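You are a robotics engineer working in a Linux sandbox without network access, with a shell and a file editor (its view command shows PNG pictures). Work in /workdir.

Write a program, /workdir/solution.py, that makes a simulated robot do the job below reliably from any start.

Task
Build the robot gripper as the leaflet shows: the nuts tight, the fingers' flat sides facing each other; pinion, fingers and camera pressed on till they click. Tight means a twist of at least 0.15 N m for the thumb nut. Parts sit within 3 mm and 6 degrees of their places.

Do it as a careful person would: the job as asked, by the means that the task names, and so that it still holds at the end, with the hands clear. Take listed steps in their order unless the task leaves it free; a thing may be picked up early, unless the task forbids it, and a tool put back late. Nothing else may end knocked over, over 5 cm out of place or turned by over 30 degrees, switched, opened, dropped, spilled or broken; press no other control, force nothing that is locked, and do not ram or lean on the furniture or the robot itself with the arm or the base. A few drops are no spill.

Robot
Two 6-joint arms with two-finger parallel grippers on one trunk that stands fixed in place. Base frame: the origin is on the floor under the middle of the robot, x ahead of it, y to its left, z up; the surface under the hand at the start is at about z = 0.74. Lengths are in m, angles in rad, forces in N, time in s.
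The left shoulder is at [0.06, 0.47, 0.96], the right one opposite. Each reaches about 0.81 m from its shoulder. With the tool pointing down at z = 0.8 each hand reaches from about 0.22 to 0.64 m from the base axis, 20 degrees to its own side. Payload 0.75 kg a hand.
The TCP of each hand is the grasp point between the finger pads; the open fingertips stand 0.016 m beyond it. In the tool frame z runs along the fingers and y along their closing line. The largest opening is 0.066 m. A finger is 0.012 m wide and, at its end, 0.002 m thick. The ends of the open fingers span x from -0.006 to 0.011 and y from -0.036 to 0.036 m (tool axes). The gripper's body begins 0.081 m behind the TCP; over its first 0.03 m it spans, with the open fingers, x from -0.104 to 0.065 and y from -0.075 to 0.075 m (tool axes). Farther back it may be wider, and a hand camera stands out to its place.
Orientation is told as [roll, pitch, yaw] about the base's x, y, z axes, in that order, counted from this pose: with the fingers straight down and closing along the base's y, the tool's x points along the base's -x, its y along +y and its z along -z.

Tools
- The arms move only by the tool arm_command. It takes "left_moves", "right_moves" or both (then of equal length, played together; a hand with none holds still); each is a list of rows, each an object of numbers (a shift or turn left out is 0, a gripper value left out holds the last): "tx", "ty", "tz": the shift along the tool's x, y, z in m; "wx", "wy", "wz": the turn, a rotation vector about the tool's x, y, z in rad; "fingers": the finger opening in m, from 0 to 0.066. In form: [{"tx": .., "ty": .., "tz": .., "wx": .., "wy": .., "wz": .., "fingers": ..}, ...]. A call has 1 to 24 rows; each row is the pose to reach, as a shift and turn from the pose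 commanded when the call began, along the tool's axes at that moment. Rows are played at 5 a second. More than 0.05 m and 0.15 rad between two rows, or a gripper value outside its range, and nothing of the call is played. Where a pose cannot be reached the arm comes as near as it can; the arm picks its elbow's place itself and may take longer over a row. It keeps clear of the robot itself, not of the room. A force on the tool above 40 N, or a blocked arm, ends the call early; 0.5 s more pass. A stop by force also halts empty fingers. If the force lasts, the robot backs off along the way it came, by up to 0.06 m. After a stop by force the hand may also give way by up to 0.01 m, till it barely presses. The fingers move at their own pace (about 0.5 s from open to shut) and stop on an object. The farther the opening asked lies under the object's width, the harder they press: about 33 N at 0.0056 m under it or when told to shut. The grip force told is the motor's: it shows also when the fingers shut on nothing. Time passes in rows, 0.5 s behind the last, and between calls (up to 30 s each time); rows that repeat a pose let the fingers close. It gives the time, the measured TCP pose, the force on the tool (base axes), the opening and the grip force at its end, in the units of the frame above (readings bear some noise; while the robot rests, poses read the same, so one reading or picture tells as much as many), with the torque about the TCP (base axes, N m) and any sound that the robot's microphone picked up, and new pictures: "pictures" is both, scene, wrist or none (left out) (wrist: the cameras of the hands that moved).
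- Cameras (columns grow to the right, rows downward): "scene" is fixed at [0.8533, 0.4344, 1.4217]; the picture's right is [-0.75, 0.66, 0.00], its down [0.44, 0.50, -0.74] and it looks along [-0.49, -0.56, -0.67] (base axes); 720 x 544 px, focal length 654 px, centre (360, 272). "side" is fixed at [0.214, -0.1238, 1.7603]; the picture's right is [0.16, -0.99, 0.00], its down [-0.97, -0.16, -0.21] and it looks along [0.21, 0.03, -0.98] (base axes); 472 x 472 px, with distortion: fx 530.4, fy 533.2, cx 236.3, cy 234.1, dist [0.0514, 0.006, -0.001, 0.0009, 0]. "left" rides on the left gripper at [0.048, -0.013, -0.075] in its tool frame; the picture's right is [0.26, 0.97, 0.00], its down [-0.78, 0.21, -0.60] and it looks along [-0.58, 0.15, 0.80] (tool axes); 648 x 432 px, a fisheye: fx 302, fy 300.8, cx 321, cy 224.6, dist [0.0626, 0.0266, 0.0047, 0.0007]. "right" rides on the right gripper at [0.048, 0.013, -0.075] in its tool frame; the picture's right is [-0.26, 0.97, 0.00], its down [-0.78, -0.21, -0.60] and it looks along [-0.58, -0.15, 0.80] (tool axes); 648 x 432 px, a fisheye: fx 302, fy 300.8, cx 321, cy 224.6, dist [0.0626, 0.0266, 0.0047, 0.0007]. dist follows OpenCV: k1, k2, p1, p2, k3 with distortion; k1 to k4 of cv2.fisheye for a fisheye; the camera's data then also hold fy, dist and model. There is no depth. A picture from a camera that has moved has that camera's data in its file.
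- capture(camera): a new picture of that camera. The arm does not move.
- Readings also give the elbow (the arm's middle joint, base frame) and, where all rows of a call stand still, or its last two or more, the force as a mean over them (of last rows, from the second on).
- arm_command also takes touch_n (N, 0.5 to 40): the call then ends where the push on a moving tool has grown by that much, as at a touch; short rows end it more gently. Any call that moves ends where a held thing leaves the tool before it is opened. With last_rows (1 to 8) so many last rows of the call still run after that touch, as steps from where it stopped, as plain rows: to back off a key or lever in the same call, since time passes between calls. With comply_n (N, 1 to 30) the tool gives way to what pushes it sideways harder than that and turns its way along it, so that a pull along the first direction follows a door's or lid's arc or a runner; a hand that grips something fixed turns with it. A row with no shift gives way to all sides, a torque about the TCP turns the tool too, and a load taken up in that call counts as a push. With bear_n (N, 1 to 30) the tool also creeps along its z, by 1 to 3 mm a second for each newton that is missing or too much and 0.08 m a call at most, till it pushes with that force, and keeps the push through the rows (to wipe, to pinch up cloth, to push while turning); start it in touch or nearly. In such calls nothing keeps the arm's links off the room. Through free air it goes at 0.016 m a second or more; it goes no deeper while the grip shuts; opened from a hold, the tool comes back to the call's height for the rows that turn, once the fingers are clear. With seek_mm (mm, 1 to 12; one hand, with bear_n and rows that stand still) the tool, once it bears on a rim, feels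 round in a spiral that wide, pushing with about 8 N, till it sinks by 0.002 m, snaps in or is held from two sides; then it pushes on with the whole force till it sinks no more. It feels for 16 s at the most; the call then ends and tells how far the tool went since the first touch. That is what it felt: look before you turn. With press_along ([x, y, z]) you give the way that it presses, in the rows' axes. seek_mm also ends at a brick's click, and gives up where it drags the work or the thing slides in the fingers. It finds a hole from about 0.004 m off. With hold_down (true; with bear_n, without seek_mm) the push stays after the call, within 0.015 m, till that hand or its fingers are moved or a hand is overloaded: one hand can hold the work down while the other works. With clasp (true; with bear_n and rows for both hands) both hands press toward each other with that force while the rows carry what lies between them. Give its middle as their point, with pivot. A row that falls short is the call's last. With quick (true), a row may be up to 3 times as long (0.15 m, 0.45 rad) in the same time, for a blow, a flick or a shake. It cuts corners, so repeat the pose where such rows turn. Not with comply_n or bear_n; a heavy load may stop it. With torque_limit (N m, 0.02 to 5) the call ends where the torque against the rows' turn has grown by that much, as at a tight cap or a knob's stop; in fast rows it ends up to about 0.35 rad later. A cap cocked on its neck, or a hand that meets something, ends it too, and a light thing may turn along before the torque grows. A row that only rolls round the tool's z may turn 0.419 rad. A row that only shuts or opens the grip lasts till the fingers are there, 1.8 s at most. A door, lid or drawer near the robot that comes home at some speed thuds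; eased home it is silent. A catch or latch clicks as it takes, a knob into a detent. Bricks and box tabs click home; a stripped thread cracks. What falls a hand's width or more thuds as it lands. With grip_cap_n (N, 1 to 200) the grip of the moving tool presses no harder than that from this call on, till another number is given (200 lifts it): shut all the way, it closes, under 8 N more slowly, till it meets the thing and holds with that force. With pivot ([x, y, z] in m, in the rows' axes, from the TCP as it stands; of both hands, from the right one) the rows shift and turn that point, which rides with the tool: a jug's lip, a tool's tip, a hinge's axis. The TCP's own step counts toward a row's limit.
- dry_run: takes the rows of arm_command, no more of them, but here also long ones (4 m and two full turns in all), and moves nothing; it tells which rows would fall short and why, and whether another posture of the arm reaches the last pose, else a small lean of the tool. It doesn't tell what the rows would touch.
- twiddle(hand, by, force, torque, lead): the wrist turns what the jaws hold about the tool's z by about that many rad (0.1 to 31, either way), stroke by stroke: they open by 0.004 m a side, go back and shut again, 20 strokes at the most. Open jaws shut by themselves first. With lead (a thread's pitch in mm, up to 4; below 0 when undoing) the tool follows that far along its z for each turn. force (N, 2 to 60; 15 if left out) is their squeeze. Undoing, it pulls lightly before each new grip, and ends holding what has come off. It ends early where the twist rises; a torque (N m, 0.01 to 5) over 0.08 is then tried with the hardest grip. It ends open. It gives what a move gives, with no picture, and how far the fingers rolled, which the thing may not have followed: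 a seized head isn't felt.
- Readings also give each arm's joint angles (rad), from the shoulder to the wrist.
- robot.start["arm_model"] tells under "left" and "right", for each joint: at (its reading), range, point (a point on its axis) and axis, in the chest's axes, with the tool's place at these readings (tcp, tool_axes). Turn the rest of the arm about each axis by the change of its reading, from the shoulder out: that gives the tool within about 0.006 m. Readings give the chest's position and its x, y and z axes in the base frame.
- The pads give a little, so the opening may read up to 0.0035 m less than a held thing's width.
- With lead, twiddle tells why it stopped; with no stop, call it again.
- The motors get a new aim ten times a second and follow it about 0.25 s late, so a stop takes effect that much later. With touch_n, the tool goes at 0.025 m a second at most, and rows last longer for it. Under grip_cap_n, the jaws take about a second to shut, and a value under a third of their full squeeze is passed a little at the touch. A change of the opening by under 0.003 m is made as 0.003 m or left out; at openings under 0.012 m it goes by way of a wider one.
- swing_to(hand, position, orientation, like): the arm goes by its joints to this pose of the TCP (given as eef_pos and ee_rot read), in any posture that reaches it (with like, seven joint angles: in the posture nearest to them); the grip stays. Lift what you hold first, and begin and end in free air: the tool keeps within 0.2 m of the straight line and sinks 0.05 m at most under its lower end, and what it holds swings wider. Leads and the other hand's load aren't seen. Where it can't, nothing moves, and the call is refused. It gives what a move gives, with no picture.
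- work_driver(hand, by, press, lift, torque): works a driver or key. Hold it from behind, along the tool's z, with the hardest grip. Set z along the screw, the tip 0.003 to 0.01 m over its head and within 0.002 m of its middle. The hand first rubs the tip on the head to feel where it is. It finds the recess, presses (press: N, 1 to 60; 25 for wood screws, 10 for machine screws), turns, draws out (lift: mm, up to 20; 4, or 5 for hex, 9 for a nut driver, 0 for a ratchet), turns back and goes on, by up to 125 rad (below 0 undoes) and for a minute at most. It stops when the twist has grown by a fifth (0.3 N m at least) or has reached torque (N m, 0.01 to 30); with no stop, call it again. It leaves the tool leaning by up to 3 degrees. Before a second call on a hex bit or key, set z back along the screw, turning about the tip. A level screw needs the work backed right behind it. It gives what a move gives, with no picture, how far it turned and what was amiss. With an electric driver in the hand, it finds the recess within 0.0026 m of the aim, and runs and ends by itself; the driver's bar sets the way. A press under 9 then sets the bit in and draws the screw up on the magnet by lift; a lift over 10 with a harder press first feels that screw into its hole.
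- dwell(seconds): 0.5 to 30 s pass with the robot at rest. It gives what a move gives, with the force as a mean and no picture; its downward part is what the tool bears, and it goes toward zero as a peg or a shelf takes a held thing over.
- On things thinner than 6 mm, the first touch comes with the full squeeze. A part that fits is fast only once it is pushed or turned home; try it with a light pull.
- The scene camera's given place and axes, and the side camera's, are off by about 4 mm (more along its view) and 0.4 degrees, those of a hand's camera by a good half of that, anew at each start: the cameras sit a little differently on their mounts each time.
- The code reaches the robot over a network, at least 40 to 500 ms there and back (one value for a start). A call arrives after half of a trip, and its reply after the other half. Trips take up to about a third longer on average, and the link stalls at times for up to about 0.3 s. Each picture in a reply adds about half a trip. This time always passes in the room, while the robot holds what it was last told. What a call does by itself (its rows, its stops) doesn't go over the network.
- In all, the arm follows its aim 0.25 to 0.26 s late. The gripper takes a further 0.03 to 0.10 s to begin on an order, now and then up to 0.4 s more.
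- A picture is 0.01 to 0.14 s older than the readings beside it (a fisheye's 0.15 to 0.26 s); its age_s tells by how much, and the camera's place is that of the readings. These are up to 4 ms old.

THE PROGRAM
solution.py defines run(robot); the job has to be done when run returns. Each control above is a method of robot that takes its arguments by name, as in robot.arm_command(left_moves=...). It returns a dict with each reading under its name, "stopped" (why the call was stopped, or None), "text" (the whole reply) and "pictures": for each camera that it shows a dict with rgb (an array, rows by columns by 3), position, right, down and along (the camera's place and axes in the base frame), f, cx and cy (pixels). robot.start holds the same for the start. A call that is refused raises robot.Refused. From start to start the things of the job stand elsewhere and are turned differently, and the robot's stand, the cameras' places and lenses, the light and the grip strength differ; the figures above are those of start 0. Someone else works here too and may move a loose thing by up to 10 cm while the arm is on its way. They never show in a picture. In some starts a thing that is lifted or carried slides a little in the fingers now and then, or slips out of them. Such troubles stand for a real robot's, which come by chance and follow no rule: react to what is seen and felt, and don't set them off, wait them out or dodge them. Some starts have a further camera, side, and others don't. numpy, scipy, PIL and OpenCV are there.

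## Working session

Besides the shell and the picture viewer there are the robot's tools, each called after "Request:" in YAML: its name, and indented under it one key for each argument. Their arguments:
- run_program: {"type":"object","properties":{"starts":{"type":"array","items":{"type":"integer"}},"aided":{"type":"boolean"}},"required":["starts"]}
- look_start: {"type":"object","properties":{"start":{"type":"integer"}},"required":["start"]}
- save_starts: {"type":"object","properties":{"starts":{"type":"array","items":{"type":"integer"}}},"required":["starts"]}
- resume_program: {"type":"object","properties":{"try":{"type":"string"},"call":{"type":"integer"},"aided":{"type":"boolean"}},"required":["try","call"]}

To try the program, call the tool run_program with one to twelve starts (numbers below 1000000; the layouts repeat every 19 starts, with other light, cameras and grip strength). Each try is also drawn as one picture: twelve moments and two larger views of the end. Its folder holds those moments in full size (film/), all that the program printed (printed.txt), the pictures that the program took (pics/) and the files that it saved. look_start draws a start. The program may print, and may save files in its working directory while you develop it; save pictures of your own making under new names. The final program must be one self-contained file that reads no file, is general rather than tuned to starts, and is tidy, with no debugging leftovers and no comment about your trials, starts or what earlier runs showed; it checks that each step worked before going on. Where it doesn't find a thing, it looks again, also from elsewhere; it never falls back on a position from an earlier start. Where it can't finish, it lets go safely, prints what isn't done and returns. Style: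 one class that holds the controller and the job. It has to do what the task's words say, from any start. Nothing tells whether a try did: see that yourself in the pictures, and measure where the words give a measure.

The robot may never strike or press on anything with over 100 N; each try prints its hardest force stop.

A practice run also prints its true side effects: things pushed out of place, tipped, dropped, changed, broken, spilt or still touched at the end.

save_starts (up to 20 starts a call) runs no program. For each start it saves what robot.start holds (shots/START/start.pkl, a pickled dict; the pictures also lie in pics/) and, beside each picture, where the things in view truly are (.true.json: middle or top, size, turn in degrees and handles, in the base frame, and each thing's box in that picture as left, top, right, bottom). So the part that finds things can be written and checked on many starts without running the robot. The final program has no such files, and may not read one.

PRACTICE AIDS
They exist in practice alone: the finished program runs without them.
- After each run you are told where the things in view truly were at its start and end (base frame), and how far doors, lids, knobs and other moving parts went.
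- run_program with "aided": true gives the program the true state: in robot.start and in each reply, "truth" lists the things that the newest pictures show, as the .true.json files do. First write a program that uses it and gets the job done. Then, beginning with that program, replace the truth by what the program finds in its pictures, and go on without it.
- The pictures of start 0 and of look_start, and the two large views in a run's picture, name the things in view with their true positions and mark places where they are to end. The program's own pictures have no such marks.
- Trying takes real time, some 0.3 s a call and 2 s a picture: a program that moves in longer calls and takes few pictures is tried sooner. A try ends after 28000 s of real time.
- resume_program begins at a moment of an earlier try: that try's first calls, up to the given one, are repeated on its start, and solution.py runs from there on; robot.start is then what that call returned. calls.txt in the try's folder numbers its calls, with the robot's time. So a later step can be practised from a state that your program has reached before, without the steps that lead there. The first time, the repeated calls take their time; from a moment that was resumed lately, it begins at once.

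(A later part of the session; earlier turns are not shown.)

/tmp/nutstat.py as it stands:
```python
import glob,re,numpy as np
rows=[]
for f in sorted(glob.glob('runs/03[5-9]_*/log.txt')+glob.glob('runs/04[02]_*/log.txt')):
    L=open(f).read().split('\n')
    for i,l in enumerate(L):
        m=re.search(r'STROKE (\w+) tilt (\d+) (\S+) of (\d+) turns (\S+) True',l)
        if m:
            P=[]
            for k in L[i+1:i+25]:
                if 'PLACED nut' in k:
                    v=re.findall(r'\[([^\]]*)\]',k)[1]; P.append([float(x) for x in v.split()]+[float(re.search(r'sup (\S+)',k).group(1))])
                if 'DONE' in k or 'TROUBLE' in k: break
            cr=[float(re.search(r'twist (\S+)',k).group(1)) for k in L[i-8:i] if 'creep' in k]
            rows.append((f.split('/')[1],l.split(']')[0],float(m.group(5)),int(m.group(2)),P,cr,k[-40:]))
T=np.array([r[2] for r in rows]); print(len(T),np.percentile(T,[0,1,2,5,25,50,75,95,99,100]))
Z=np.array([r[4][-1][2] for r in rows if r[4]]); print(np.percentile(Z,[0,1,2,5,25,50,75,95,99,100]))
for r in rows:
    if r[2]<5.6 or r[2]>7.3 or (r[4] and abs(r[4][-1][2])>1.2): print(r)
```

Request:
run_program:
  starts: [77,80,81,85,87,88,90,92,94,97,110,122]

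```text
start 77: the program ran to its end; ended at 2102 s after 709 calls; force stops 2, the hardest at 40 N; side effects: none; picture: runs/043_start77/film.png
truly, at the start (base frame, m): servo middle [0.569, 0.023, 0.776], turned -12.0 degrees; rack track middle [0.39, 0.254, 0.758], turned 120.0 degrees; rack middle [0.366, -0.229, 0.763], turned -174.0 degrees; keeper strip middle [0.506, 0.215, 0.764], turned -90.0 degrees; fingertip pad middle [0.484, -0.101, 0.761], turned -32.0 degrees; rack middle [0.313, -0.333, 0.763], turned 71.0 degrees; keeper strip middle [0.552, 0.215, 0.764], turned -90.0 degrees; fingertip pad middle [0.385, -0.29, 0.761], turned 174.0 degrees; pinion middle [0.362, 0.382, 0.748], turned -176.0 degrees; finger middle [0.433, -0.155, 0.782], turned -90.0 degrees; finger middle [0.433, -0.21, 0.782], turned -90.0 degrees; thumb nut middle [0.468, -0.373, 0.748], turned 99.0 degrees; thumb nut middle [0.576, -0.174, 0.758], turned -94.0 degrees; thumb nut middle [0.557, -0.075, 0.758], turned -79.0 degrees; thumb nut middle [0.507, -0.344, 0.758], turned 103.0 degrees; wrist camera middle [0.416, 0.124, 0.771], turned -71.0 degrees
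truly, at the end (base frame, m): servo middle [0.464, -0.011, 0.782], turned -90.0 degrees; rack track middle [0.465, 0.0, 0.8], turned -90.0 degrees; rack middle [0.469, -0.01, 0.811], turned 90.0 degrees; keeper strip middle [0.442, 0.0, 0.809], turned -90.0 degrees; fingertip pad middle [0.465, -0.027, 0.874], turned -90.0 degrees; rack middle [0.46, 0.011, 0.811], turned -90.0 degrees; keeper strip middle [0.486, 0.0, 0.809], turned -90.0 degrees; fingertip pad middle [0.465, 0.028, 0.874], turned 90.0 degrees; pinion middle [0.464, 0.0, 0.809], turned 32.0 degrees; finger middle [0.465, -0.031, 0.848], turned 90.0 degrees; finger middle [0.465, 0.032, 0.848], turned -90.0 degrees; thumb nut middle [0.441, -0.062, 0.819], turned -17.0 degrees; thumb nut middle [0.486, -0.062, 0.819], turned -71.0 degrees; thumb nut middle [0.487, 0.062, 0.819], turned -102.0 degrees; thumb nut middle [0.442, 0.062, 0.819], turned 45.0 degrees; wrist camera middle [0.415, 0.001, 0.78], turned -90.0 degrees
done 16 troubles 3 calls 709 time 2102

start 80: the program ran to its end; ended at 2292 s after 765 calls; force stops 6, the hardest at 40 N; side effects: none; picture: runs/043_start80/film.png
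truly, at the start (base frame, m): servo middle [0.566, 0.21, 0.776], turned -162.0 degrees; rack track middle [0.39, 0.471, 0.757], turned 75.0 degrees; rack middle [0.373, -0.065, 0.763], turned 100.0 degrees; keeper strip middle [0.506, 0.315, 0.764], turned -90.0 degrees; fingertip pad middle [0.533, 0.075, 0.761], turned 82.0 degrees; rack middle [0.324, 0.08, 0.763], turned -128.0 degrees; keeper strip middle [0.552, 0.315, 0.764], turned -90.0 degrees; fingertip pad middle [0.324, -0.16, 0.761], turned -101.0 degrees; pinion middle [0.52, 0.422, 0.758], turned -47.0 degrees; finger middle [0.433, -0.055, 0.782], turned -90.0 degrees; finger middle [0.433, -0.11, 0.782], turned -90.0 degrees; thumb nut middle [0.416, 0.0, 0.758], turned 85.0 degrees; thumb nut middle [0.476, -0.197, 0.758], turned 18.0 degrees; thumb nut middle [0.47, -0.094, 0.758], turned -18.0 degrees; thumb nut middle [0.289, -0.09, 0.758], turned 172.0 degrees; wrist camera middle [0.413, 0.311, 0.771], turned 138.0 degrees
truly, at the end (base frame, m): servo middle [0.463, 0.088, 0.782], turned -91.0 degrees; rack track middle [0.463, 0.1, 0.8], turned -91.0 degrees; rack middle [0.459, 0.11, 0.811], turned -91.0 degrees; keeper strip middle [0.485, 0.099, 0.809], turned 89.0 degrees; fingertip pad middle [0.462, 0.073, 0.874], turned -90.0 degrees; rack middle [0.468, 0.09, 0.811], turned 89.0 degrees; keeper strip middle [0.441, 0.1, 0.809], turned -90.0 degrees; fingertip pad middle [0.464, 0.127, 0.874], turned 90.0 degrees; pinion middle [0.463, 0.099, 0.809], turned -48.0 degrees; finger middle [0.463, 0.069, 0.848], turned 90.0 degrees; finger middle [0.464, 0.131, 0.848], turned -90.0 degrees; thumb nut middle [0.486, 0.162, 0.819], turned 149.0 degrees; thumb nut middle [0.44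, 0.038, 0.819], turned -13.0 degrees; thumb nut middle [0.485, 0.038, 0.819], turned -93.0 degrees; thumb nut middle [0.441, 0.162, 0.819], turned 147.0 degrees; wrist camera middle [0.414, 0.1, 0.781], turned 90.0 degrees
done 16 troubles 8 calls 765 time 2291

start 81: the program ran to its end; ended at 1822 s after 675 calls; force stops 0; side effects: none; picture: runs/043_start81/film.png
truly, at the start (base frame, m): servo middle [0.444, 0.032, 0.776], turned -175.0 degrees; rack track middle [0.348, 0.213, 0.758], turned -100.0 degrees; rack middle [0.562, -0.385, 0.763], turned -75.0 degrees; keeper strip middle [0.506, 0.115, 0.764], turned -90.0 degrees; fingertip pad middle [0.344, -0.221, 0.761], turned -52.0 degrees; rack middle [0.465, -0.351, 0.763], turned 14.0 degrees; keeper strip middle [0.552, 0.115, 0.764], turned -90.0 degrees; fingertip pad middle [0.387, -0.36, 0.761], turned -72.0 degrees; pinion middle [0.457, 0.133, 0.758], turned -112.0 degrees; finger middle [0.433, -0.255, 0.782], turned -90.0 degrees; finger middle [0.433, -0.31, 0.782], turned -90.0 degrees; thumb nut middle [0.525, -0.213, 0.758], turned 46.0 degrees; thumb nut middle [0.554, -0.109, 0.758], turned -105.0 degrees; thumb nut middle [0.373, -0.448, 0.758], turned -84.0 degrees; thumb nut middle [0.321, -0.453, 0.758], turned -81.0 degrees; wrist camera middle [0.583, -0.039, 0.761], turned -86.0 degrees
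truly, at the end (base frame, m): servo middle [0.464, -0.111, 0.782], turned -90.0 degrees; rack track middle [0.464, -0.099, 0.8], turned 91.0 degrees; rack middle [0.459, -0.089, 0.811], turned -90.0 degrees; keeper strip middle [0.487, -0.099, 0.809], turned -89.0 degrees; fingertip pad middle [0.465, -0.127, 0.874], turned -90.0 degrees; rack middle [0.469, -0.11, 0.811], turned 91.0 degrees; keeper strip middle [0.442, -0.1, 0.809], turned -90.0 degrees; fingertip pad middle [0.464, -0.072, 0.874], turned -90.0 degrees; pinion middle [0.464, -0.1, 0.809], turned -125.0 degrees; finger middle [0.465, -0.131, 0.848], turned 90.0 degrees; finger middle [0.464, -0.068, 0.848], turned -90.0 degrees; thumb nut middle [0.486, -0.037, 0.819], turned -180.0 degrees; thumb nut middle [0.487, -0.161, 0.819], turned -56.0 degrees; thumb nut middle [0.441, -0.037, 0.819], turned 106.0 degrees; thumb nut middle [0.442, -0.161, 0.819], turned -106.0 degrees; wrist camera middle [0.415, -0.1, 0.781], turned -90.0 degrees
done 16 troubles 1 calls 675 time 1822

start 85: the program ran to its end; ended at 1612 s after 629 calls; force stops 0; side effects: none; picture: runs/043_start85/film.png
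truly, at the start (base frame, m): servo middle [0.48, 0.228, 0.776], turned -98.0 degrees; rack track middle [0.298, 0.115, 0.758], turned -90.0 degrees; rack middle [0.54, -0.4, 0.763], turned -8.0 degrees; keeper strip middle [0.456, 0.115, 0.764], turned -90.0 degrees; fingertip pad middle [0.501, -0.085, 0.761], turned 163.0 degrees; rack middle [0.455, -0.297, 0.763], turned 11.0 degrees; keeper strip middle [0.502, 0.115, 0.764], turned -90.0 degrees; fingertip pad middle [0.271, -0.341, 0.761], turned -9.0 degrees; pinion middle [0.323, 0.255, 0.758], turned -167.0 degrees; finger middle [0.383, -0.255, 0.782], turned -90.0 degrees; finger middle [0.383, -0.31, 0.782], turned -90.0 degrees; thumb nut middle [0.281, -0.108, 0.758], turned -57.0 degrees; thumb nut middle [0.522, -0.331, 0.758], turned 19.0 degrees; thumb nut middle [0.343, -0.211, 0.758], turned -151.0 degrees; thumb nut middle [0.306, -0.299, 0.758], turned -55.0 degrees; wrist camera middle [0.375, 0.134, 0.771], turned 13.0 degrees
truly, at the end (base frame, m): servo middle [0.414, -0.109, 0.782], turned -90.0 degrees; rack track middle [0.414, -0.099, 0.8], turned -90.0 degrees; rack middle [0.41, -0.088, 0.811], turned -90.0 degrees; keeper strip middle [0.436, -0.099, 0.809], turned -90.0 degrees; fingertip pad middle [0.414, -0.126, 0.874], turned 90.0 degrees; rack middle [0.418, -0.109, 0.811], turned 90.0 degrees; keeper strip middle [0.391, -0.098, 0.809], turned -90.0 degrees; fingertip pad middle [0.414, -0.072, 0.874], turned -90.0 degrees; pinion middle [0.414, -0.098, 0.809], turned -93.0 degrees; finger middle [0.414, -0.13, 0.848], turned 90.0 degrees; finger middle [0.414, -0.067, 0.848], turned -90.0 degrees; thumb nut middle [0.436, -0.036, 0.819], turned 72.0 degrees; thumb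 nut middle [0.392, -0.161, 0.819], turned -1.0 degrees; thumb nut middle [0.437, -0.16, 0.819], turned -163.0 degrees; thumb nut middle [0.391, -0.037, 0.819], turned -78.0 degrees; wrist camera middle [0.365, -0.099, 0.781], turned -90.0 degrees
done 16 troubles 0 calls 629 time 1612

start 87: the program ran to its end; ended at 1816 s after 697 calls; force stops 0; side effects: none; picture: runs/043_start87/film.png
truly, at the start (base frame, m): servo middle [0.373, 0.054, 0.776], turned 89.0 degrees; rack track middle [0.331, 0.192, 0.758], turned -100.0 degrees; rack middle [0.321, -0.012, 0.763], turned 166.0 degrees; keeper strip middle [0.506, 0.315, 0.764], turned -90.0 degrees; fingertip pad middle [0.324, 0.069, 0.761], turned 119.0 degrees; rack middle [0.347, -0.235, 0.763], turned -156.0 degrees; keeper strip middle [0.552, 0.315, 0.764], turned -90.0 degrees; fingertip pad middle [0.372, -0.077, 0.761], turned 166.0 degrees; pinion middle [0.558, 0.479, 0.748], turned -78.0 degrees; finger middle [0.433, -0.055, 0.782], turned -90.0 degrees; finger middle [0.433, -0.11, 0.782], turned -90.0 degrees; thumb nut middle [0.489, -0.004, 0.758], turned -155.0 degrees; thumb nut middle [0.523, -0.275, 0.75], turned 3.0 degrees; thumb nut middle [0.307, -0.151, 0.758], turned -160.0 degrees; thumb nut middle [0.474, -0.147, 0.758], turned -164.0 degrees; wrist camera middle [0.458, 0.293, 0.771], turned -42.0 degrees
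truly, at the end (base frame, m): servo middle [0.464, 0.088, 0.782], turned -90.0 degrees; rack track middle [0.464, 0.1, 0.8], turned 90.0 degrees; rack middle [0.469, 0.09, 0.811], turned 90.0 degrees; keeper strip middle [0.487, 0.099, 0.809], turned 90.0 degrees; fingertip pad middle [0.464, 0.073, 0.874], turned -90.0 degrees; rack middle [0.46, 0.109, 0.811], turned -90.0 degrees; keeper strip middle [0.442, 0.1, 0.809], turned -90.0 degrees; fingertip pad middle [0.464, 0.126, 0.874], turned 90.0 degrees; pinion middle [0.464, 0.099, 0.809], turned 46.0 degrees; finger middle [0.464, 0.069, 0.848], turned 90.0 degrees; finger middle [0.464, 0.13, 0.848], turned -90.0 degrees; thumb nut middle [0.487, 0.161, 0.819], turned -110.0 degrees; thumb nut middle [0.442, 0.161, 0.819], turned -112.0 degrees; thumb nut middle [0.486, 0.037, 0.819], turned -97.0 degrees; thumb nut middle [0.441, 0.037, 0.819], turned 179.0 degrees; wrist camera middle [0.415, 0.1, 0.78], turned -89.0 degrees
done 16 troubles 2 calls 697 time 1816

start 88: the program ran to its end; ended at 1881 s after 700 calls; force stops 0; side effects: none; picture: runs/043_start88/film.png
truly, at the start (base frame, m): servo middle [0.32, 0.038, 0.776], turned -15.0 degrees; rack track middle [0.376, 0.191, 0.758], turned -49.0 degrees; rack middle [0.531, 0.017, 0.763], turned 60.0 degrees; keeper strip middle [0.506, 0.215, 0.764], turned -90.0 degrees; fingertip pad middle [0.307, -0.347, 0.761], turned 13.0 degrees; rack middle [0.298, -0.093, 0.763], turned 89.0 degrees; keeper strip middle [0.552, 0.215, 0.764], turned -90.0 degrees; fingertip pad middle [0.472, -0.111, 0.761], turned -56.0 degrees; pinion middle [0.6, 0.104, 0.748], turned 124.0 degrees; finger middle [0.433, -0.155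, 0.782], turned -90.0 degrees; finger middle [0.433, -0.21, 0.782], turned -90.0 degrees; thumb nut middle [0.46, -0.337, 0.758], turned 35.0 degrees; thumb nut middle [0.548, -0.229, 0.758], turned -22.0 degrees; thumb nut middle [0.383, -0.123, 0.758], turned -115.0 degrees; thumb nut middle [0.62, -0.337, 0.748], turned 36.0 degrees; wrist camera middle [0.531, 0.322, 0.771], turned 163.0 degrees
truly, at the end (base frame, m): servo middle [0.464, -0.011, 0.782], turned -91.0 degrees; rack track middle [0.464, 0.0, 0.8], turned 90.0 degrees; rack middle [0.459, 0.01, 0.811], turned -90.0 degrees; keeper strip middle [0.486, 0.001, 0.809], turned 90.0 degrees; fingertip pad middle [0.464, 0.027, 0.874], turned -90.0 degrees; rack middle [0.468, -0.011, 0.811], turned 90.0 degrees; keeper strip middle [0.442, 0.001, 0.809], turned -90.0 degrees; fingertip pad middle [0.464, -0.028, 0.874], turned -90.0 degrees; pinion middle [0.464, 0.0, 0.809], turned 4.0 degrees; finger middle [0.464, -0.032, 0.848], turned 90.0 degrees; finger middle [0.464, 0.031, 0.848], turned -90.0 degrees; thumb nut middle [0.441, 0.062, 0.819], turned -42.0 degrees; thumb nut middle [0.486, -0.062, 0.819], turned 72.0 degrees; thumb nut middle [0.486, 0.062, 0.819], turned -86.0 degrees; thumb nut middle [0.441, -0.062, 0.819], turned 131.0 degrees; wrist camera middle [0.415, 0.001, 0.781], turned 90.0 degrees
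done 16 troubles 0 calls 700 time 1881

start 90: the program ran to its end; ended at 1830 s after 693 calls; force stops 0; side effects: none; picture: runs/043_start90/film.png
truly, at the start (base frame, m): servo middle [0.573, -0.147, 0.776], turned -58.0 degrees; rack track middle [0.36, 0.315, 0.758], turned 97.0 degrees; rack middle [0.335, -0.046, 0.763], turned -36.0 degrees; keeper strip middle [0.506, 0.215, 0.764], turned -90.0 degrees; fingertip pad middle [0.391, -0.182, 0.761], turned -173.0 degrees; rack middle [0.566, -0.385, 0.752], turned -170.0 degrees; keeper strip middle [0.552, 0.215, 0.764], turned -90.0 degrees; fingertip pad middle [0.291, -0.337, 0.761], turned 63.0 degrees; pinion middle [0.479, 0.343, 0.758], turned 80.0 degrees; finger middle [0.433, -0.155, 0.782], turned -90.0 degrees; finger middle [0.433, -0.21, 0.782], turned -90.0 degrees; thumb nut middle [0.574, 0.059, 0.758], turned -115.0 degrees; thumb nut middle [0.539, -0.075, 0.758], turned -59.0 degrees; thumb nut middle [0.419, -0.254, 0.758], turned 115.0 degrees; thumb nut middle [0.473, -0.343, 0.758], turned 109.0 degrees; wrist camera middle [0.304, 0.078, 0.771], turned 44.0 degrees
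truly, at the end (base frame, m): servo middle [0.464, -0.011, 0.782], turned -90.0 degrees; rack track middle [0.464, 0.001, 0.8], turned -90.0 degrees; rack middle [0.468, -0.012, 0.811], turned 90.0 degrees; keeper strip middle [0.486, 0.001, 0.809], turned -90.0 degrees; fingertip pad middle [0.464, -0.028, 0.874], turned 89.0 degrees; rack middle [0.459, 0.013, 0.811], turned -90.0 degrees; keeper strip middle [0.441, 0.001, 0.809], turned -90.0 degrees; fingertip pad middle [0.463, 0.029, 0.874], turned -90.0 degrees; pinion middle [0.464, 0.0, 0.809], turned 143.0 degrees; finger middle [0.463, -0.033, 0.848], turned 89.0 degrees; finger middle [0.463, 0.034, 0.848], turned -90.0 degrees; thumb nut middle [0.486, 0.062, 0.819], turned -75.0 degrees; thumb nut middle [0.441, 0.062, 0.819], turned -97.0 degrees; thumb nut middle [0.486, -0.062, 0.819], turned 139.0 degrees; thumb nut middle [0.441, -0.062, 0.819], turned -109.0 degrees; wrist camera middle [0.414, 0.001, 0.781], turned -90.0 degrees
done 16 troubles 2 calls 693 time 1830

start 92: the program ran to its end; ended at 1668 s after 641 calls; force stops 0; side effects: none; picture: runs/043_start92/film.png
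truly, at the start (base frame, m): servo middle [0.386, 0.023, 0.776], turned 28.0 degrees; rack track middle [0.383, 0.098, 0.758], turned -171.0 degrees; rack middle [0.524, -0.389, 0.763], turned 37.0 degrees; keeper strip middle [0.506, 0.065, 0.764], turned -90.0 degrees; fingertip pad middle [0.549, -0.144, 0.761], turned -135.0 degrees; rack middle [0.592, -0.523, 0.754], turned -74.0 degrees; keeper strip middle [0.552, 0.065, 0.764], turned -90.0 degrees; fingertip pad middle [0.535, -0.238, 0.761], turned -113.0 degrees; pinion middle [0.408, -0.027, 0.758], turned -131.0 degrees; finger middle [0.433, -0.305, 0.782], turned -90.0 degrees; finger middle [0.433, -0.36, 0.782], turned -90.0 degrees; thumb nut middle [0.481, -0.285, 0.758], turned -23.0 degrees; thumb nut middle [0.349, -0.144, 0.758], turned 9.0 degrees; thumb nut middle [0.295, -0.294, 0.758], turned 103.0 degrees; thumb nut middle [0.39, -0.521, 0.75], turned 115.0 degrees; wrist camera middle [0.495, -0.049, 0.771], turned 5.0 degrees
truly, at the end (base frame, m): servo middle [0.464, -0.16, 0.782], turned -90.0 degrees; rack track middle [0.464, -0.149, 0.8], turned -90.0 degrees; rack middle [0.469, -0.161, 0.811], turned 91.0 degrees; keeper strip middle [0.486, -0.149, 0.809], turned -90.0 degrees; fingertip pad middle [0.464, -0.178, 0.874], turned 92.0 degrees; rack middle [0.46, -0.139, 0.811], turned -90.0 degrees; keeper strip middle [0.441, -0.149, 0.809], turned -90.0 degrees; fingertip pad middle [0.465, -0.122, 0.874], turned -90.0 degrees; pinion middle [0.464, -0.149, 0.809], turned -54.0 degrees; finger middle [0.465, -0.182, 0.848], turned 91.0 degrees; finger middle [0.464, -0.118, 0.848], turned -90.0 degrees; thumb nut middle [0.487, -0.211, 0.819], turned -11.0 degrees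; thumb nut middle [0.486, -0.087, 0.819], turned 7.0 degrees; thumb nut middle [0.441, -0.087, 0.819], turned 79.0 degrees; thumb nut middle [0.442, -0.211, 0.819], turned 137.0 degrees; wrist camera middle [0.415, -0.15, 0.781], turned -90.0 degrees
done 16 troubles 0 calls 641 time 1668

start 94: the program ran to its end; ended at 1627 s after 614 calls; force stops 0; side effects: none; picture: runs/043_start94/film.png
truly, at the start (base frame, m): servo middle [0.353, 0.353, 0.776], turned 156.0 degrees; rack track middle [0.349, 0.18, 0.758], turned -113.0 degrees; rack middle [0.56, -0.225, 0.763], turned 153.0 degrees; keeper strip middle [0.506, 0.215, 0.764], turned -90.0 degrees; fingertip pad middle [0.37, -0.031, 0.761], turned -169.0 degrees; rack middle [0.313, -0.365, 0.763], turned 108.0 degrees; keeper strip middle [0.552, 0.215, 0.764], turned -90.0 degrees; fingertip pad middle [0.444, -0.28, 0.761], turned 59.0 degrees; pinion middle [0.603, 0.114, 0.748], turned 59.0 degrees; finger middle [0.433, -0.155, 0.782], turned -90.0 degrees; finger middle [0.433, -0.21, 0.782], turned -90.0 degrees; thumb nut middle [0.311, -0.294, 0.758], turned -112.0 degrees; thumb nut middle [0.373, -0.319, 0.758], turned 147.0 degrees; thumb nut middle [0.371, 0.051, 0.758], turned 30.0 degrees; thumb nut middle [0.364, -0.108, 0.758], turned -71.0 degrees; wrist camera middle [0.423, 0.291, 0.771], turned 42.0 degrees
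truly, at the end (base frame, m): servo middle [0.463, -0.01, 0.782], turned -90.0 degrees; rack track middle [0.463, 0.0, 0.8], turned -90.0 degrees; rack middle [0.468, -0.01, 0.811], turned 90.0 degrees; keeper strip middle [0.486, 0.0, 0.809], turned -90.0 degrees; fingertip pad middle [0.463, -0.026, 0.874], turned -90.0 degrees; rack middle [0.459, 0.01, 0.811], turned -90.0 degrees; keeper strip middle [0.441, 0.001, 0.809], turned -90.0 degrees; fingertip pad middle [0.463, 0.027, 0.874], turned -90.0 degrees; pinion middle [0.463, 0.001, 0.809], turned 110.0 degrees; finger middle [0.463, -0.031, 0.848], turned 90.0 degrees; finger middle [0.463, 0.031, 0.848], turned -90.0 degrees; thumb nut middle [0.441, 0.062, 0.819], turned -177.0 degrees; thumb nut middle [0.441, -0.062, 0.819], turned -97.0 degrees; thumb nut middle [0.486, 0.062, 0.819], turned -167.0 degrees; thumb nut middle [0.486, -0.062, 0.819], turned 89.0 degrees; wrist camera middle [0.414, 0.001, 0.78], turned 90.0 degrees
done 16 troubles 0 calls 614 time 1627

start 97: the program ran to its end; ended at 1803 s after 691 calls; force stops 0; side effects: none; picture: runs/043_start97/film.png
truly, at the start (base frame, m): servo middle [0.552, -0.09, 0.776], turned -47.0 degrees; rack track middle [0.325, -0.013, 0.758], turned 81.0 degrees; rack middle [0.355, -0.255, 0.763], turned 104.0 degrees; keeper strip middle [0.506, 0.115, 0.764], turned -90.0 degrees; fingertip pad middle [0.309, -0.353, 0.761], turned -86.0 degrees; rack middle [0.585, -0.407, 0.763], turned -22.0 degrees; keeper strip middle [0.552, 0.115, 0.764], turned -90.0 degrees; fingertip pad middle [0.594, -0.362, 0.749], turned 86.0 degrees; pinion middle [0.377, 0.191, 0.758], turned 111.0 degrees; finger middle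 [0.433, -0.255, 0.782], turned -90.0 degrees; finger middle [0.433, -0.31, 0.782], turned -90.0 degrees; thumb nut middle [0.497, -0.229, 0.758], turned -56.0 degrees; thumb nut middle [0.45, -0.418, 0.758], turned 49.0 degrees; thumb nut middle [0.488, -0.346, 0.758], turned 152.0 degrees; thumb nut middle [0.354, -0.444, 0.758], turned -118.0 degrees; wrist camera middle [0.491, 0.229, 0.771], turned -134.0 degrees
truly, at the end (base frame, m): servo middle [0.464, -0.11, 0.782], turned -89.0 degrees; rack track middle [0.464, -0.099, 0.8], turned -90.0 degrees; rack middle [0.468, -0.11, 0.811], turned 90.0 degrees; keeper strip middle [0.486, -0.099, 0.809], turned -90.0 degrees; fingertip pad middle [0.464, -0.127, 0.874], turned 90.0 degrees; rack middle [0.46, -0.089, 0.811], turned -89.0 degrees; keeper strip middle [0.442, -0.099, 0.809], turned -90.0 degrees; fingertip pad middle [0.464, -0.072, 0.874], turned -90.0 degrees; pinion middle [0.464, -0.099, 0.809], turned 114.0 degrees; finger middle [0.464, -0.131, 0.848], turned 90.0 degrees; finger middle [0.464, -0.068, 0.848], turned -90.0 degrees; thumb nut middle [0.486, -0.037, 0.819], turned 65.0 degrees; thumb nut middle [0.441, -0.037, 0.819], turned 7.0 degrees; thumb nut middle [0.486, -0.161, 0.819], turned -180.0 degrees; thumb nut middle [0.441, -0.161, 0.819], turned -150.0 degrees; wrist camera middle [0.414, -0.1, 0.781], turned 89.0 degrees
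done 16 troubles 1 calls 691 time 1803

start 110: the program ran to its end; ended at 1662 s after 636 calls; force stops 0; side effects: none; picture: runs/043_start110/film.png
truly, at the start (base frame, m): servo middle [0.313, 0.135, 0.776], turned 119.0 degrees; rack track middle [0.336, 0.289, 0.758], turned -69.0 degrees; rack middle [0.32, 0.007, 0.763], turned -126.0 degrees; keeper strip middle [0.506, 0.215, 0.764], turned -90.0 degrees; fingertip pad middle [0.291, -0.29, 0.761], turned -47.0 degrees; rack middle [0.348, -0.095, 0.763], turned -43.0 degrees; keeper strip middle [0.552, 0.215, 0.764], turned -90.0 degrees; fingertip pad middle [0.391, -0.221, 0.761], turned -2.0 degrees; pinion middle [0.476, 0.341, 0.758], turned 102.0 degrees; finger middle [0.433, -0.155, 0.782], turned -90.0 degrees; finger middle [0.433, -0.21, 0.782], turned -90.0 degrees; thumb nut middle [0.47, -0.17, 0.758], turned 102.0 degrees; thumb nut middle [0.565, -0.184, 0.758], turned -147.0 degrees; thumb nut middle [0.557, -0.079, 0.758], turned -128.0 degrees; thumb nut middle [0.426, -0.357, 0.758], turned 45.0 degrees; wrist camera middle [0.363, 0.14, 0.771], turned -56.0 degrees
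truly, at the end (base frame, m): servo middle [0.464, -0.011, 0.782], turned -90.0 degrees; rack track middle [0.463, 0.0, 0.8], turned 90.0 degrees; rack middle [0.459, 0.01, 0.811], turned -90.0 degrees; keeper strip middle [0.486, 0.0, 0.809], turned 90.0 degrees; fingertip pad middle [0.464, 0.027, 0.874], turned -90.0 degrees; rack middle [0.468, -0.011, 0.811], turned 91.0 degrees; keeper strip middle [0.441, 0.0, 0.809], turned -90.0 degrees; fingertip pad middle [0.464, -0.028, 0.874], turned -90.0 degrees; pinion middle [0.464, 0.0, 0.809], turned -169.0 degrees; finger middle [0.464, -0.032, 0.848], turned 90.0 degrees; finger middle [0.464, 0.031, 0.848], turned -89.0 degrees; thumb nut middle [0.486, -0.062, 0.819], turned 105.0 degrees; thumb nut middle [0.441, 0.062, 0.819], turned 163.0 degrees; thumb nut middle [0.486, 0.062, 0.819], turned 142.0 degrees; thumb nut middle [0.441, -0.062, 0.819], turned 81.0 degrees; wrist camera middle [0.414, 0.0, 0.781], turned -89.0 degrees
done 16 troubles 1 calls 636 time 1662

start 122: the program ran to its end; ended at 2062 s after 725 calls; force stops 1, the hardest at 40 N; side effects: none; picture: runs/043_start122/film.png
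truly, at the start (base frame, m): servo middle [0.418, 0.178, 0.776], turned -108.0 degrees; rack track middle [0.353, 0.242, 0.758], turned 87.0 degrees; rack middle [0.316, -0.068, 0.763], turned -39.0 degrees; keeper strip middle [0.506, 0.115, 0.764], turned -90.0 degrees; fingertip pad middle [0.482, -0.258, 0.761], turned 41.0 degrees; rack middle [0.508, -0.361, 0.763], turned -163.0 degrees; keeper strip middle [0.552, 0.115, 0.764], turned -90.0 degrees; fingertip pad middle [0.604, -0.446, 0.749], turned 103.0 degrees; pinion middle [0.404, 0.016, 0.758], turned -102.0 degrees; finger middle [0.433, -0.255, 0.782], turned -90.0 degrees; finger middle [0.433, -0.31, 0.782], turned -90.0 degrees; thumb nut middle [0.356, -0.192, 0.758], turned 46.0 degrees; thumb nut middle [0.532, -0.055, 0.758], turned -99.0 degrees; thumb nut middle [0.536, -0.104, 0.758], turned 51.0 degrees; thumb nut middle [0.388, -0.361, 0.758], turned 80.0 degrees; wrist camera middle [0.466, 0.301, 0.751], turned 32.0 degrees
truly, at the end (base frame, m): servo middle [0.465, -0.11, 0.782], turned -89.0 degrees; rack track middle [0.464, -0.099, 0.8], turned 91.0 degrees; rack middle [0.469, -0.109, 0.811], turned 91.0 degrees; keeper strip middle [0.486, -0.099, 0.809], turned 90.0 degrees; fingertip pad middle [0.464, -0.071, 0.874], turned 90.0 degrees; rack middle [0.46, -0.088, 0.811], turned -90.0 degrees; keeper strip middle [0.442, -0.098, 0.809], turned -90.0 degrees; fingertip pad middle [0.464, -0.126, 0.874], turned -90.0 degrees; pinion middle [0.465, -0.099, 0.809], turned -106.0 degrees; finger middle [0.464, -0.13, 0.848], turned 90.0 degrees; finger middle [0.464, -0.067, 0.848], turned -90.0 degrees; thumb nut middle [0.487, -0.161, 0.819], turned 89.0 degrees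; thumb nut middle [0.487, -0.037, 0.819], turned 1.0 degrees; thumb nut middle [0.442, -0.161, 0.819], turned -149.0 degrees; thumb nut middle [0.442, -0.037, 0.819], turned -104.0 degrees; wrist camera middle [0.416, -0.099, 0.781], turned 90.0 degrees
done 16 troubles 2 calls 725 time 2062
```

```bash
cd /workdir && grep TROUBLE runs/043*/log.txt | cut -c1-220; python /tmp/nutstat.py 043 2>&1 | tail -60 | cut -c1-200
```

```text
runs/043_start110/log.txt:[76 206] TROUBLE the pinion is not where it was seen
runs/043_start122/log.txt:[482 1367] TROUBLE the nut slipped out of the fingers
runs/043_start122/log.txt:[621 1784] TROUBLE the right arm was stopped: stopped in row 1 (right hand): the force on the tool passed its limit at 40 N (the readings are from after the stop); the commanded pose is now the 
runs/043_start77/log.txt:[169 464] TROUBLE the keeper is not on its place
runs/043_start77/log.txt:[193 558] TROUBLE the left arm was stopped: stopped in row 6 (left hand): the force on the tool passed its limit at 40 N (the readings are from after the stop); the commanded pose is now the meas
runs/043_start77/log.txt:[201 609] TROUBLE the left arm was stopped: stopped in row 5 (left hand): the force on the tool passed its limit at 40 N (the readings are from after the stop); the commanded pose is now the meas
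runs/043_start80/log.txt:[36 131] TROUBLE the pad is not where it was seen
runs/043_start80/log.txt:[52 188] TROUBLE the pad is not where it was seen
runs/043_start80/log.txt:[586 1765] TROUBLE the left arm was stopped: stopped in row 5 (left hand): the force on the tool passed its limit at 40 N (the readings are from after the stop); the commanded pose is now the mea
runs/043_start80/log.txt:[594 1786] TROUBLE the left arm was stopped: stopped in row 6 (left hand): the force on the tool passed its limit at 40 N (the readings are from after the stop); the commanded pose is now the mea
runs/043_start80/log.txt:[602 1807] TROUBLE the left arm was stopped: stopped in row 5 (left hand): the force on the tool passed its limit at 40 N (the readings are from after the stop); the commanded pose is now the mea
runs/043_start80/log.txt:[627 1900] TROUBLE the left arm was stopped: stopped in row 5 (left hand): the force on the tool passed its limit at 40 N (the readings are from after the stop); the commanded pose is now the mea
runs/043_start80/log.txt:[635 1921] TROUBLE the left arm was stopped: stopped in row 5 (left hand): the force on the tool passed its limit at 40 N (the readings are from after the stop); the commanded pose is now the mea
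runs/043_start80/log.txt:[643 1942] TROUBLE the left arm was stopped: stopped in row 5 (left hand): the force on the tool passed its limit at 40 N (the readings are from after the stop); the commanded pose is now the mea
runs/043_start81/log.txt:[395 1066] TROUBLE the nut slipped out of the fingers
runs/043_start87/log.txt:[116 301] TROUBLE the rack is not where it was seen
runs/043_start87/log.txt:[272 722] TROUBLE the nut is not where it was seen
runs/043_start90/log.txt:[373 957] TROUBLE the nut slipped out of the fingers
runs/043_start90/log.txt:[420 1095] TROUBLE the nut slipped out of the fingers
runs/043_start97/log.txt:[572 1527] TROUBLE the fingers did not close on the pad as they should
183 [1.61   5.2876 5.98   6.031  6.105  6.15   6.21   6.309  6.398  6.5   ]
[-0.8   -0.518 -0.336 -0.09   0.4    0.7    1.     1.59   2.618  7.8  ]
('035_start1', '[544 1606', 6.1, 0, [[-0.5, -0.3, 1.5, 0.79]], [0.27], '[547 1610] DONE 9 nut cpu 216 mem 237')
('035_start13', '[307 969', 6.02, 21, [[-1.1, -1.0, 1.3, 0.75]], [0.16, 0.16, 0.25, 0.33], '[310 974] DONE 7 nut cpu 162 mem 241')
('035_start4', '[355 968', 6.04, 21, [[-0.7, 1.1, 1.3, 0.77]], [0.26, 0.22, 0.45], '[358 972] DONE 8 nut cpu 138 mem 239')
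('035_start5', '[269 809', 1.61, 29, [[0.5, 0.6, -1.0, 0.26], [0.2, -1.4, -0.8, 0.3], [-0.2, -0.5, 7.8, 0.68]], [-0.05, -0.12, 0.26], '5 830] TROUBLE the nut has not come down')
('037_start24', '[307 876', 6.03, 20, [[-1.0, -1.2, 1.6, 0.79]], [0.32], '[310 880] DONE 7 nut cpu 97 mem 261')
('037_start24', '[372 1079', 6.12, 0, [[0.0, 0.5, 1.3, 0.78]], [0.26, 0.31], '[375 1083] DONE 8 nut cpu 105 mem 261')
('037_start26', '[336 963', 6.15, 0, [[0.3, 0.6, 2.7, 0.7]], [0.14, 0.2, 0.2, 0.21, 0.27], '[339 968] DONE 8 nut cpu 105 mem 238')
('037_start31', '[305 969', 6.13, 20, [[-1.5, 0.3, 1.3, 0.77]], [0.26, 0.24, 0.37], '[308 975] DONE 7 nut cpu 83 mem 244')
('037_start34', '[365 969', 6.28, 20, [[-1.1, -1.1, 1.6, 0.77]], [0.25, 0.29], '[376 988] DONE 8 nut cpu 85 mem 254')
('037_start35', '[319 888', 6.04, 12, [[-0.9, -1.1, 1.7, 0.78]], [0.2, 0.21, 0.27], '[322 893] DONE 7 nut cpu 83 mem 240')
('037_start35', '[388 1106', 6.12, 0, [[-0.1, 0.7, 1.8, 0.77]], [0.24, 0.29], '[391 1110] DONE 8 nut cpu 94 mem 240')
('037_start37', '[253 695', 6.18, 20, [[-1.5, 0.7, 1.7, 0.78]], [0.2, 0.28], '[268 721] DONE 7 nut cpu 81 mem 263')
('040_start50', '[288 818', 5.99, 20, [[-1.4, -0.1, 1.4, 0.81]], [0.22, 0.17, 0.23, 0.3], '[291 822] DONE 7 nut cpu 130 mem 247')
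('040_start58', '[274 741', 6.04, 11, [[-1.1, 0.0, 1.6, 0.75]], [0.12, 0.12, 0.19, 0.22, 0.24, 0.23, 0.27], '[279 753] DONE 7 nut cpu 113 mem 240')
('040_start59', '[342 968', 6.08, 0, [[0.1, 0.5, 1.5, 0.73]], [0.2, 0.27], '[345 971] DONE 8 nut cpu 138 mem 246')
('040_start59', '[440 1207', 6.17, 12, [[-1.0, 0.5, 1.4, 0.78]], [0.34], '[443 1211] DONE 9 nut cpu 150 mem 246')
('040_start60', '[368 1005', 6.24, 0, [[0.5, -0.2, 1.4, 0.79]], [0.16, 0.11, 0.06, -0.01, -0.05, 0.09, 0.19, 0.29], '[371 1009] DONE 8 nut cpu 127 mem 237')
('040_start62', '[344 1054', 6.38, 21, [[-1.2, 0.2, 1.3, 0.76]], [0.25, 0.32], '[347 1058] DONE 7 nut cpu 151 mem 261')
('040_start65', '[322 962', 6.26, 20, [[-1.2, -0.8, 1.4, 0.77]], [0.13, 0.21, 0.18, 0.32], '[325 967] DONE 7 nut cpu 140 mem 238')
('042_start103', '[312 854', 6.28, 20, [[-1.2, -0.7, 1.3, 0.82]], [0.2, 0.32], '[315 859] DONE 7 nut cpu 99 mem 258')
('042_start76', '[408 1116', 6.2, 0, [[0.2, -0.6, 1.3, 0.77]], [0.27], '[417 1134] DONE 8 nut cpu 130 mem 250')
('042_start78', '[446 1226', 6.17, 12, [[-0.8, 0.5, 1.4, 0.77]], [0.32], '[457 1243] DONE 9 nut cpu 99 mem 240')
('042_start84', '[314 870', 6.19, 20, [[-0.9, -1.0, 1.3, 0.79]], [0.19, 0.28], '[317 874] DONE 7 nut cpu 109 mem 246')
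('042_start86', '[290 838', 6.3, 20, [[-1.0, 0.9, 1.6, 0.78]], [0.24, 0.45], '[293 843] DONE 7 nut cpu 70 mem 244')
('042_start91', '[375 990', 3.09, 19, [[-1.1, 0.1, 2.6, 0.76]], [0.09, 0.08, 0.23, 0.31], '[378 994] DONE 8 nut cpu 101 mem 236')
```

```bash
cd /workdir && cat src/j_nut.py src/k_job.py
```

```text
from i_fit import *


class Nuts(Fitter):

    # ------------------------------------------------------------ the thumb nuts

    def can_turn_at(self, arm, tool, things):
        q = backward(arm.shoulder, tool)
        return np.isfinite(strain(arm, q)) and q[2] > 0.55 and self.clearance(arm, tool, NUT_OPENING, things, False) > MM

    def arc(self, tool, centre, steps):
        """Tool poses on a clockwise turn about an upright axis."""
        return [nudged(tool, np.r_[0, 0, 0, -UP * STROKE_STEP * k], centre) for k in range(steps + 1)]

    def free_steps(self, arm, tools, things):
        """How many steps a hand that holds a nut can make through some poses; -1 if it cannot even begin."""
        return next((k for k, tool in enumerate(tools) if not self.can_turn_at(arm, tool, things)), len(tools)) - 1

    def start_nut(self, arm, job):
        """Set a nut on its stud and turn it in a little; once the thread may have taken, it is not lifted again."""
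        step, things, options = job.step, self.obstacles(), []
        for place in [job.place, *step.place @ job.kind.alike]:
            on_stud = self.base @ shift(UP * step.depth) @ place
            tool = on_stud @ inverse(arm.load.hold)
            steps = self.free_steps(arm, self.arc(tool, on_stud[:3, 3], 16), things)
            high = strain(arm, backward(arm.shoulder, shift(UP * 0.015) @ tool))
            options.append((STROKE_STEP * steps - 3 * high if steps >= 0 else -np.inf, max(steps, 0), place))
        _, steps, job.place = max(options, key=lambda option: option[0])
        job.goal = job.place
        off = self.approach(arm, job)
        job.caught = off[2] < step.depth + 0.0015 and np.hypot(*off[:2]) < 2 * MM
        while job.landings < 16:
            if not job.caught:
                off = self.land(arm, job, (0, 0), step.depth + 0.007, step.depth - 0.005)
            job.caught = np.hypot(*off[:2]) < 2.2 * MM
            if job.caught:
                start = shift(-job.base[:3, :3] @ (off[:3] - UP * (step.depth - 0.003))) @ arm.tool
                path = backward(arm.shoulder, np.array(self.arc(start, (start @ arm.load.hold)[:3, 3], steps)))
                self.follow(arm, path, rest=1, pictures='wrist')
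                off = self.observe(arm, job)
                self.note('started', job, off, steps)
                job.caught = np.hypot(*off[:2]) < (2.2 if off[2] < step.depth - 0.5 * MM else 1.5) * MM
                if job.caught:
                    step.turned, step.firm_at = STROKE_STEP * steps, None
                    self.relax(arm)
                    return self.leave(arm, job)
                self.follow(arm, path[::-1])
        raise Trouble('the nut does not take on its stud')

    def best_stroke(self, centre, things):
        """The arm, its first tool pose and the number of steps for the longest turn of a nut whose middle is at a point."""
        options = []
        for arm, tilt in itertools.product(self.arms, (0, 0.2, -0.2, 0.35, -0.35, 0.5, -0.5, 0.65, -0.65, 0.8, -0.8)):
            if any(option[0] > 4.5 * (1 - 0.5 * abs(tilt)) for option in options):
                continue
            turns = [rot_z(-a) @ DOWN @ rot_y(tilt) for a in np.arange(0, 2 * np.pi, STROKE_STEP)]
            tools = [pose(R, centre - R @ PADS) for R in turns]
            free = [self.can_turn_at(arm, tool, things) for tool in tools]
            for i, tool in enumerate(tools):
                if free[i] and not free[i - 1]:
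                    steps = min((free[i:] + free[:i]).index(False) - 1, 40)
                    options.append((min(STROKE_STEP * steps, 4.5) * (1 - 0.5 * abs(tilt)) - 0.1 * arm.parked, arm, tool, steps))
        if not options or max(option[0] for option in options) < 0.3:
            raise Trouble('no hand can turn the nut')
        return max(options, key=lambda option: option[0])[1:]

    def twist_felt(self, arm):
        """The clockwise twist that the hand puts on what it holds, by how far its last joint trails the command."""
        return STIFFNESS[5] * (self.lag(arm)[5] - FRICTION[5]) / -arm.tool[2, 2]

    def tighten(self, step):
        """Turn a nut that has taken on its stud down, stroke by stroke, till it holds a firm twist."""
        nut, seat = step.part, self.base @ step.place @ shift(UP * NUT_GRIP)
        arm, first, steps = self.best_stroke(seat[:3, 3], self.obstacles(nut))
        first = inverse(seat) @ first
        view = self.look_from(arm, self.base @ step.place @ shift(UP * 0.03) @ first @ shift((0, 0, -0.015)), fingers=NUT_OPENING)
        base, poses, most = self.sight_assembly(view, self.base), [], step.turned + 12 * 2 * np.pi
        if not self.sight_part(view, base, nut)[0]:
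            self.confirm(step, [])
            self.travel(self.use(arm), view.tool, fingers=NUT_OPENING)
        self.keep_up_with(base)
        base = shift(move(base, step.place[:3, 3]) - move(self.base, step.place[:3, 3])) @ self.base
        while step.turned < most:
            seat = base @ shift(nut.place[:3, 3] + UP * NUT_GRIP)
            if poses:
                back = [M for M in poses[::-1] if angle_of(M @ inverse(poses[0])) > STROKE_STEP / 2]
                self.follow(arm, backward(arm.shoulder, np.array(back + [seat @ first] * 2)))
            elif not self.come_down(arm, seat @ first):
                raise Trouble('the hand met something beside the nut')
            self.work_fingers(arm, 0)
            if not NUT_HELD[0] < arm.opening < NUT_HELD[1]:
                raise Trouble('the fingers did not close on the nut as they should')
            poses = self.arc(seat @ first, seat[:3, 3], steps)
            done, tight = self.stroke(arm, poses, step.turned / (2 * np.pi))
            step.turned += STROKE_STEP * done
            self.set_place(nut, UP * max(0, NUT_RUN - 0.9 * PITCH * step.turned / (2 * np.pi)))
            self.note('stroke', step, arm, done, len(poses), tight)
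            self.relax(arm)
            self.work_fingers(arm, NUT_OPENING)
            if tight and self.has_seated(step):
                self.glide(arm, arm.tool @ shift((0, 0, -0.035)), rest=1, pictures='wrist')
                return self.check_nut(step, self.hand_view(arm))
            poses = poses[:round(done) + 1]
        raise Trouble('the nut does not get tight')

    def has_seated(self, step):
        """A firm twist counts if it first comes at the end of the thread, or if a new grip meets it again at once."""
        before, step.firm_at = step.firm_at, step.turned
        return step.turned > FULL_RUN if before is None else step.turned - before < 0.7

    def check_nut(self, step, view):
        """A nut that takes a firm twist is tight only if it has come down on the keeper, by sight and by its turns."""
        known = step.part.place[2, 3] - step.part.goal[2, 3]
        self.set_place(step.part, np.zeros(3))
        signs = [self.check_part(step.part, [view]), step.turned > FULL_RUN]
        if not (all(signs) if step.doubts < 2 else any(signs)):
            step.doubts += 1
            self.set_place(step.part, UP * max(known, 2 * MM))
            raise Trouble('the nut has not come down')

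    def stroke(self, arm, poses, turns):
        """Turn a gripped nut, which has had so many turns, through some tool poses; gives the steps made and whether it is tight.

        Where the twist rises the hand creeps on and feels it; near the thread's end some of the way is kept for that."""
        path = backward(arm.shoulder, shift(-UP * 0.003) @ np.array(poses))
        path = np.array([np.interp(np.arange(5 * len(path) - 4) / 5, np.arange(len(path)), angles) for angles in path.T]).T
        near_end = (turns + len(poses) * STROKE_STEP / (2 * np.pi)) * PITCH > NUT_RUN - 0.8 * MM and len(poses) > 6
        needed = max(0.15, TIGHT - 0.05 * max(0, turns - NUT_RUN / PITCH - 0.5))
        done, end = 0, len(path) - 1 - 15 * near_end
        while done + 5 <= end:
            stopped = self.send(arm, self.aims_along(arm, path[done + 5:end + 1:5], rest=1), torque_limit=0.16)
            done = max(done, int(np.argmin(np.abs(path - arm.q) @ (1, 1, 1, 1, 1, 5)))) if stopped else end - (end - done) % 5
            self.note('turned', arm, stopped, self.twist_felt(arm))
            if arm.opening < NUT_HELD[0]:
                raise Trouble('the nut slipped out of the fingers')
            if stopped or near_end and self.twist_felt(arm) > 0.11:
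                for done in range(done + 2, min(done + 17, len(path)), 2):
                    self.follow(arm, path[done - 1:done + 1], rest=1)
                    self.note('creep', arm, done, self.twist_felt(arm))
                    if self.twist_felt(arm) > needed:
                        return done / 5, True
        return done / 5, False
from j_nut import *


class Job(Nuts):

    # ------------------------------------------------------------ the job

    def recover(self):
        """Get the hands clear and empty after a step went wrong."""
        for arm in self.arms:
            job = arm.load and arm.load.job
            if job and (job.caught or self.has_clicked(job)):
                self.leave(arm, job)
            elif arm.load and np.linalg.norm((arm.tool @ arm.load.hold - arm.load.part.pose)[:3, 3]) < 0.008:
                self.let_go(arm, 0.004)
            elif arm.load:
                arm.load.job = None
                self.glide(arm, self.raised(arm, arm.tool, 0.035))
                self.stow(arm)
            elif not arm.parked:
                self.work_fingers(arm, min(WIDEST, arm.opening + 0.012))
                self.glide(arm, self.raised(arm, arm.tool @ shift((0, 0, -0.025)), 0.01))

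    def persist(self, action, *arguments):
        """Try something till it works, with the hands cleared after each failure."""
        for attempt in range(10):
            try:
                if attempt:
                    self.recover()
                action(*arguments)
                return True
            except (Trouble, self.robot.Refused, ValueError, IndexError, StopIteration, cv2.error) as trouble:
                self.note('trouble', trouble)
                self.trouble = trouble
        return False

    def take_step(self, step):
        if not step.part:
            self.bring_forward()
            self.fit_part(step)
        if step.name == 'nut':
            self.tighten(step)
        for slider in (-1, 1):
            self.align_slider(slider, WORKING_PLAY)
        step.done = True

    def review(self):
        """Look once more at the parts that could still have come off or slid, and put them right."""
        for step in self.steps:
            if step.name in ('pad', 'finger') and step.done:
                self.confirm(step, [])
                self.align_slider(step.slider, FINAL_PLAY)

    def build(self):
        while not all(step.done for step in self.steps):
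            step = next(step for step in self.steps if not step.done)
            if not self.persist(self.take_step, step):
                return False
            self.note('done', step)
            if all(step.done for step in self.steps) and not self.persist(self.review):
                return False
        return True

    def withdraw(self):
        for arm in self.arms:
            if not arm.parked or arm.load:
                self.park(arm)

    def run(self):
        built = self.persist(self.calibrate) and self.persist(self.survey)
        self.note('ready')
        self.finish(built and self.build())

    def finish(self, built):
        if not built:
            left = ', '.join(step.name for step in self.steps if not step.done) or 'the last check'
            print(f'Not done: {left} ({self.trouble}).')
            self.persist(self.recover)
        self.persist(self.withdraw)
```

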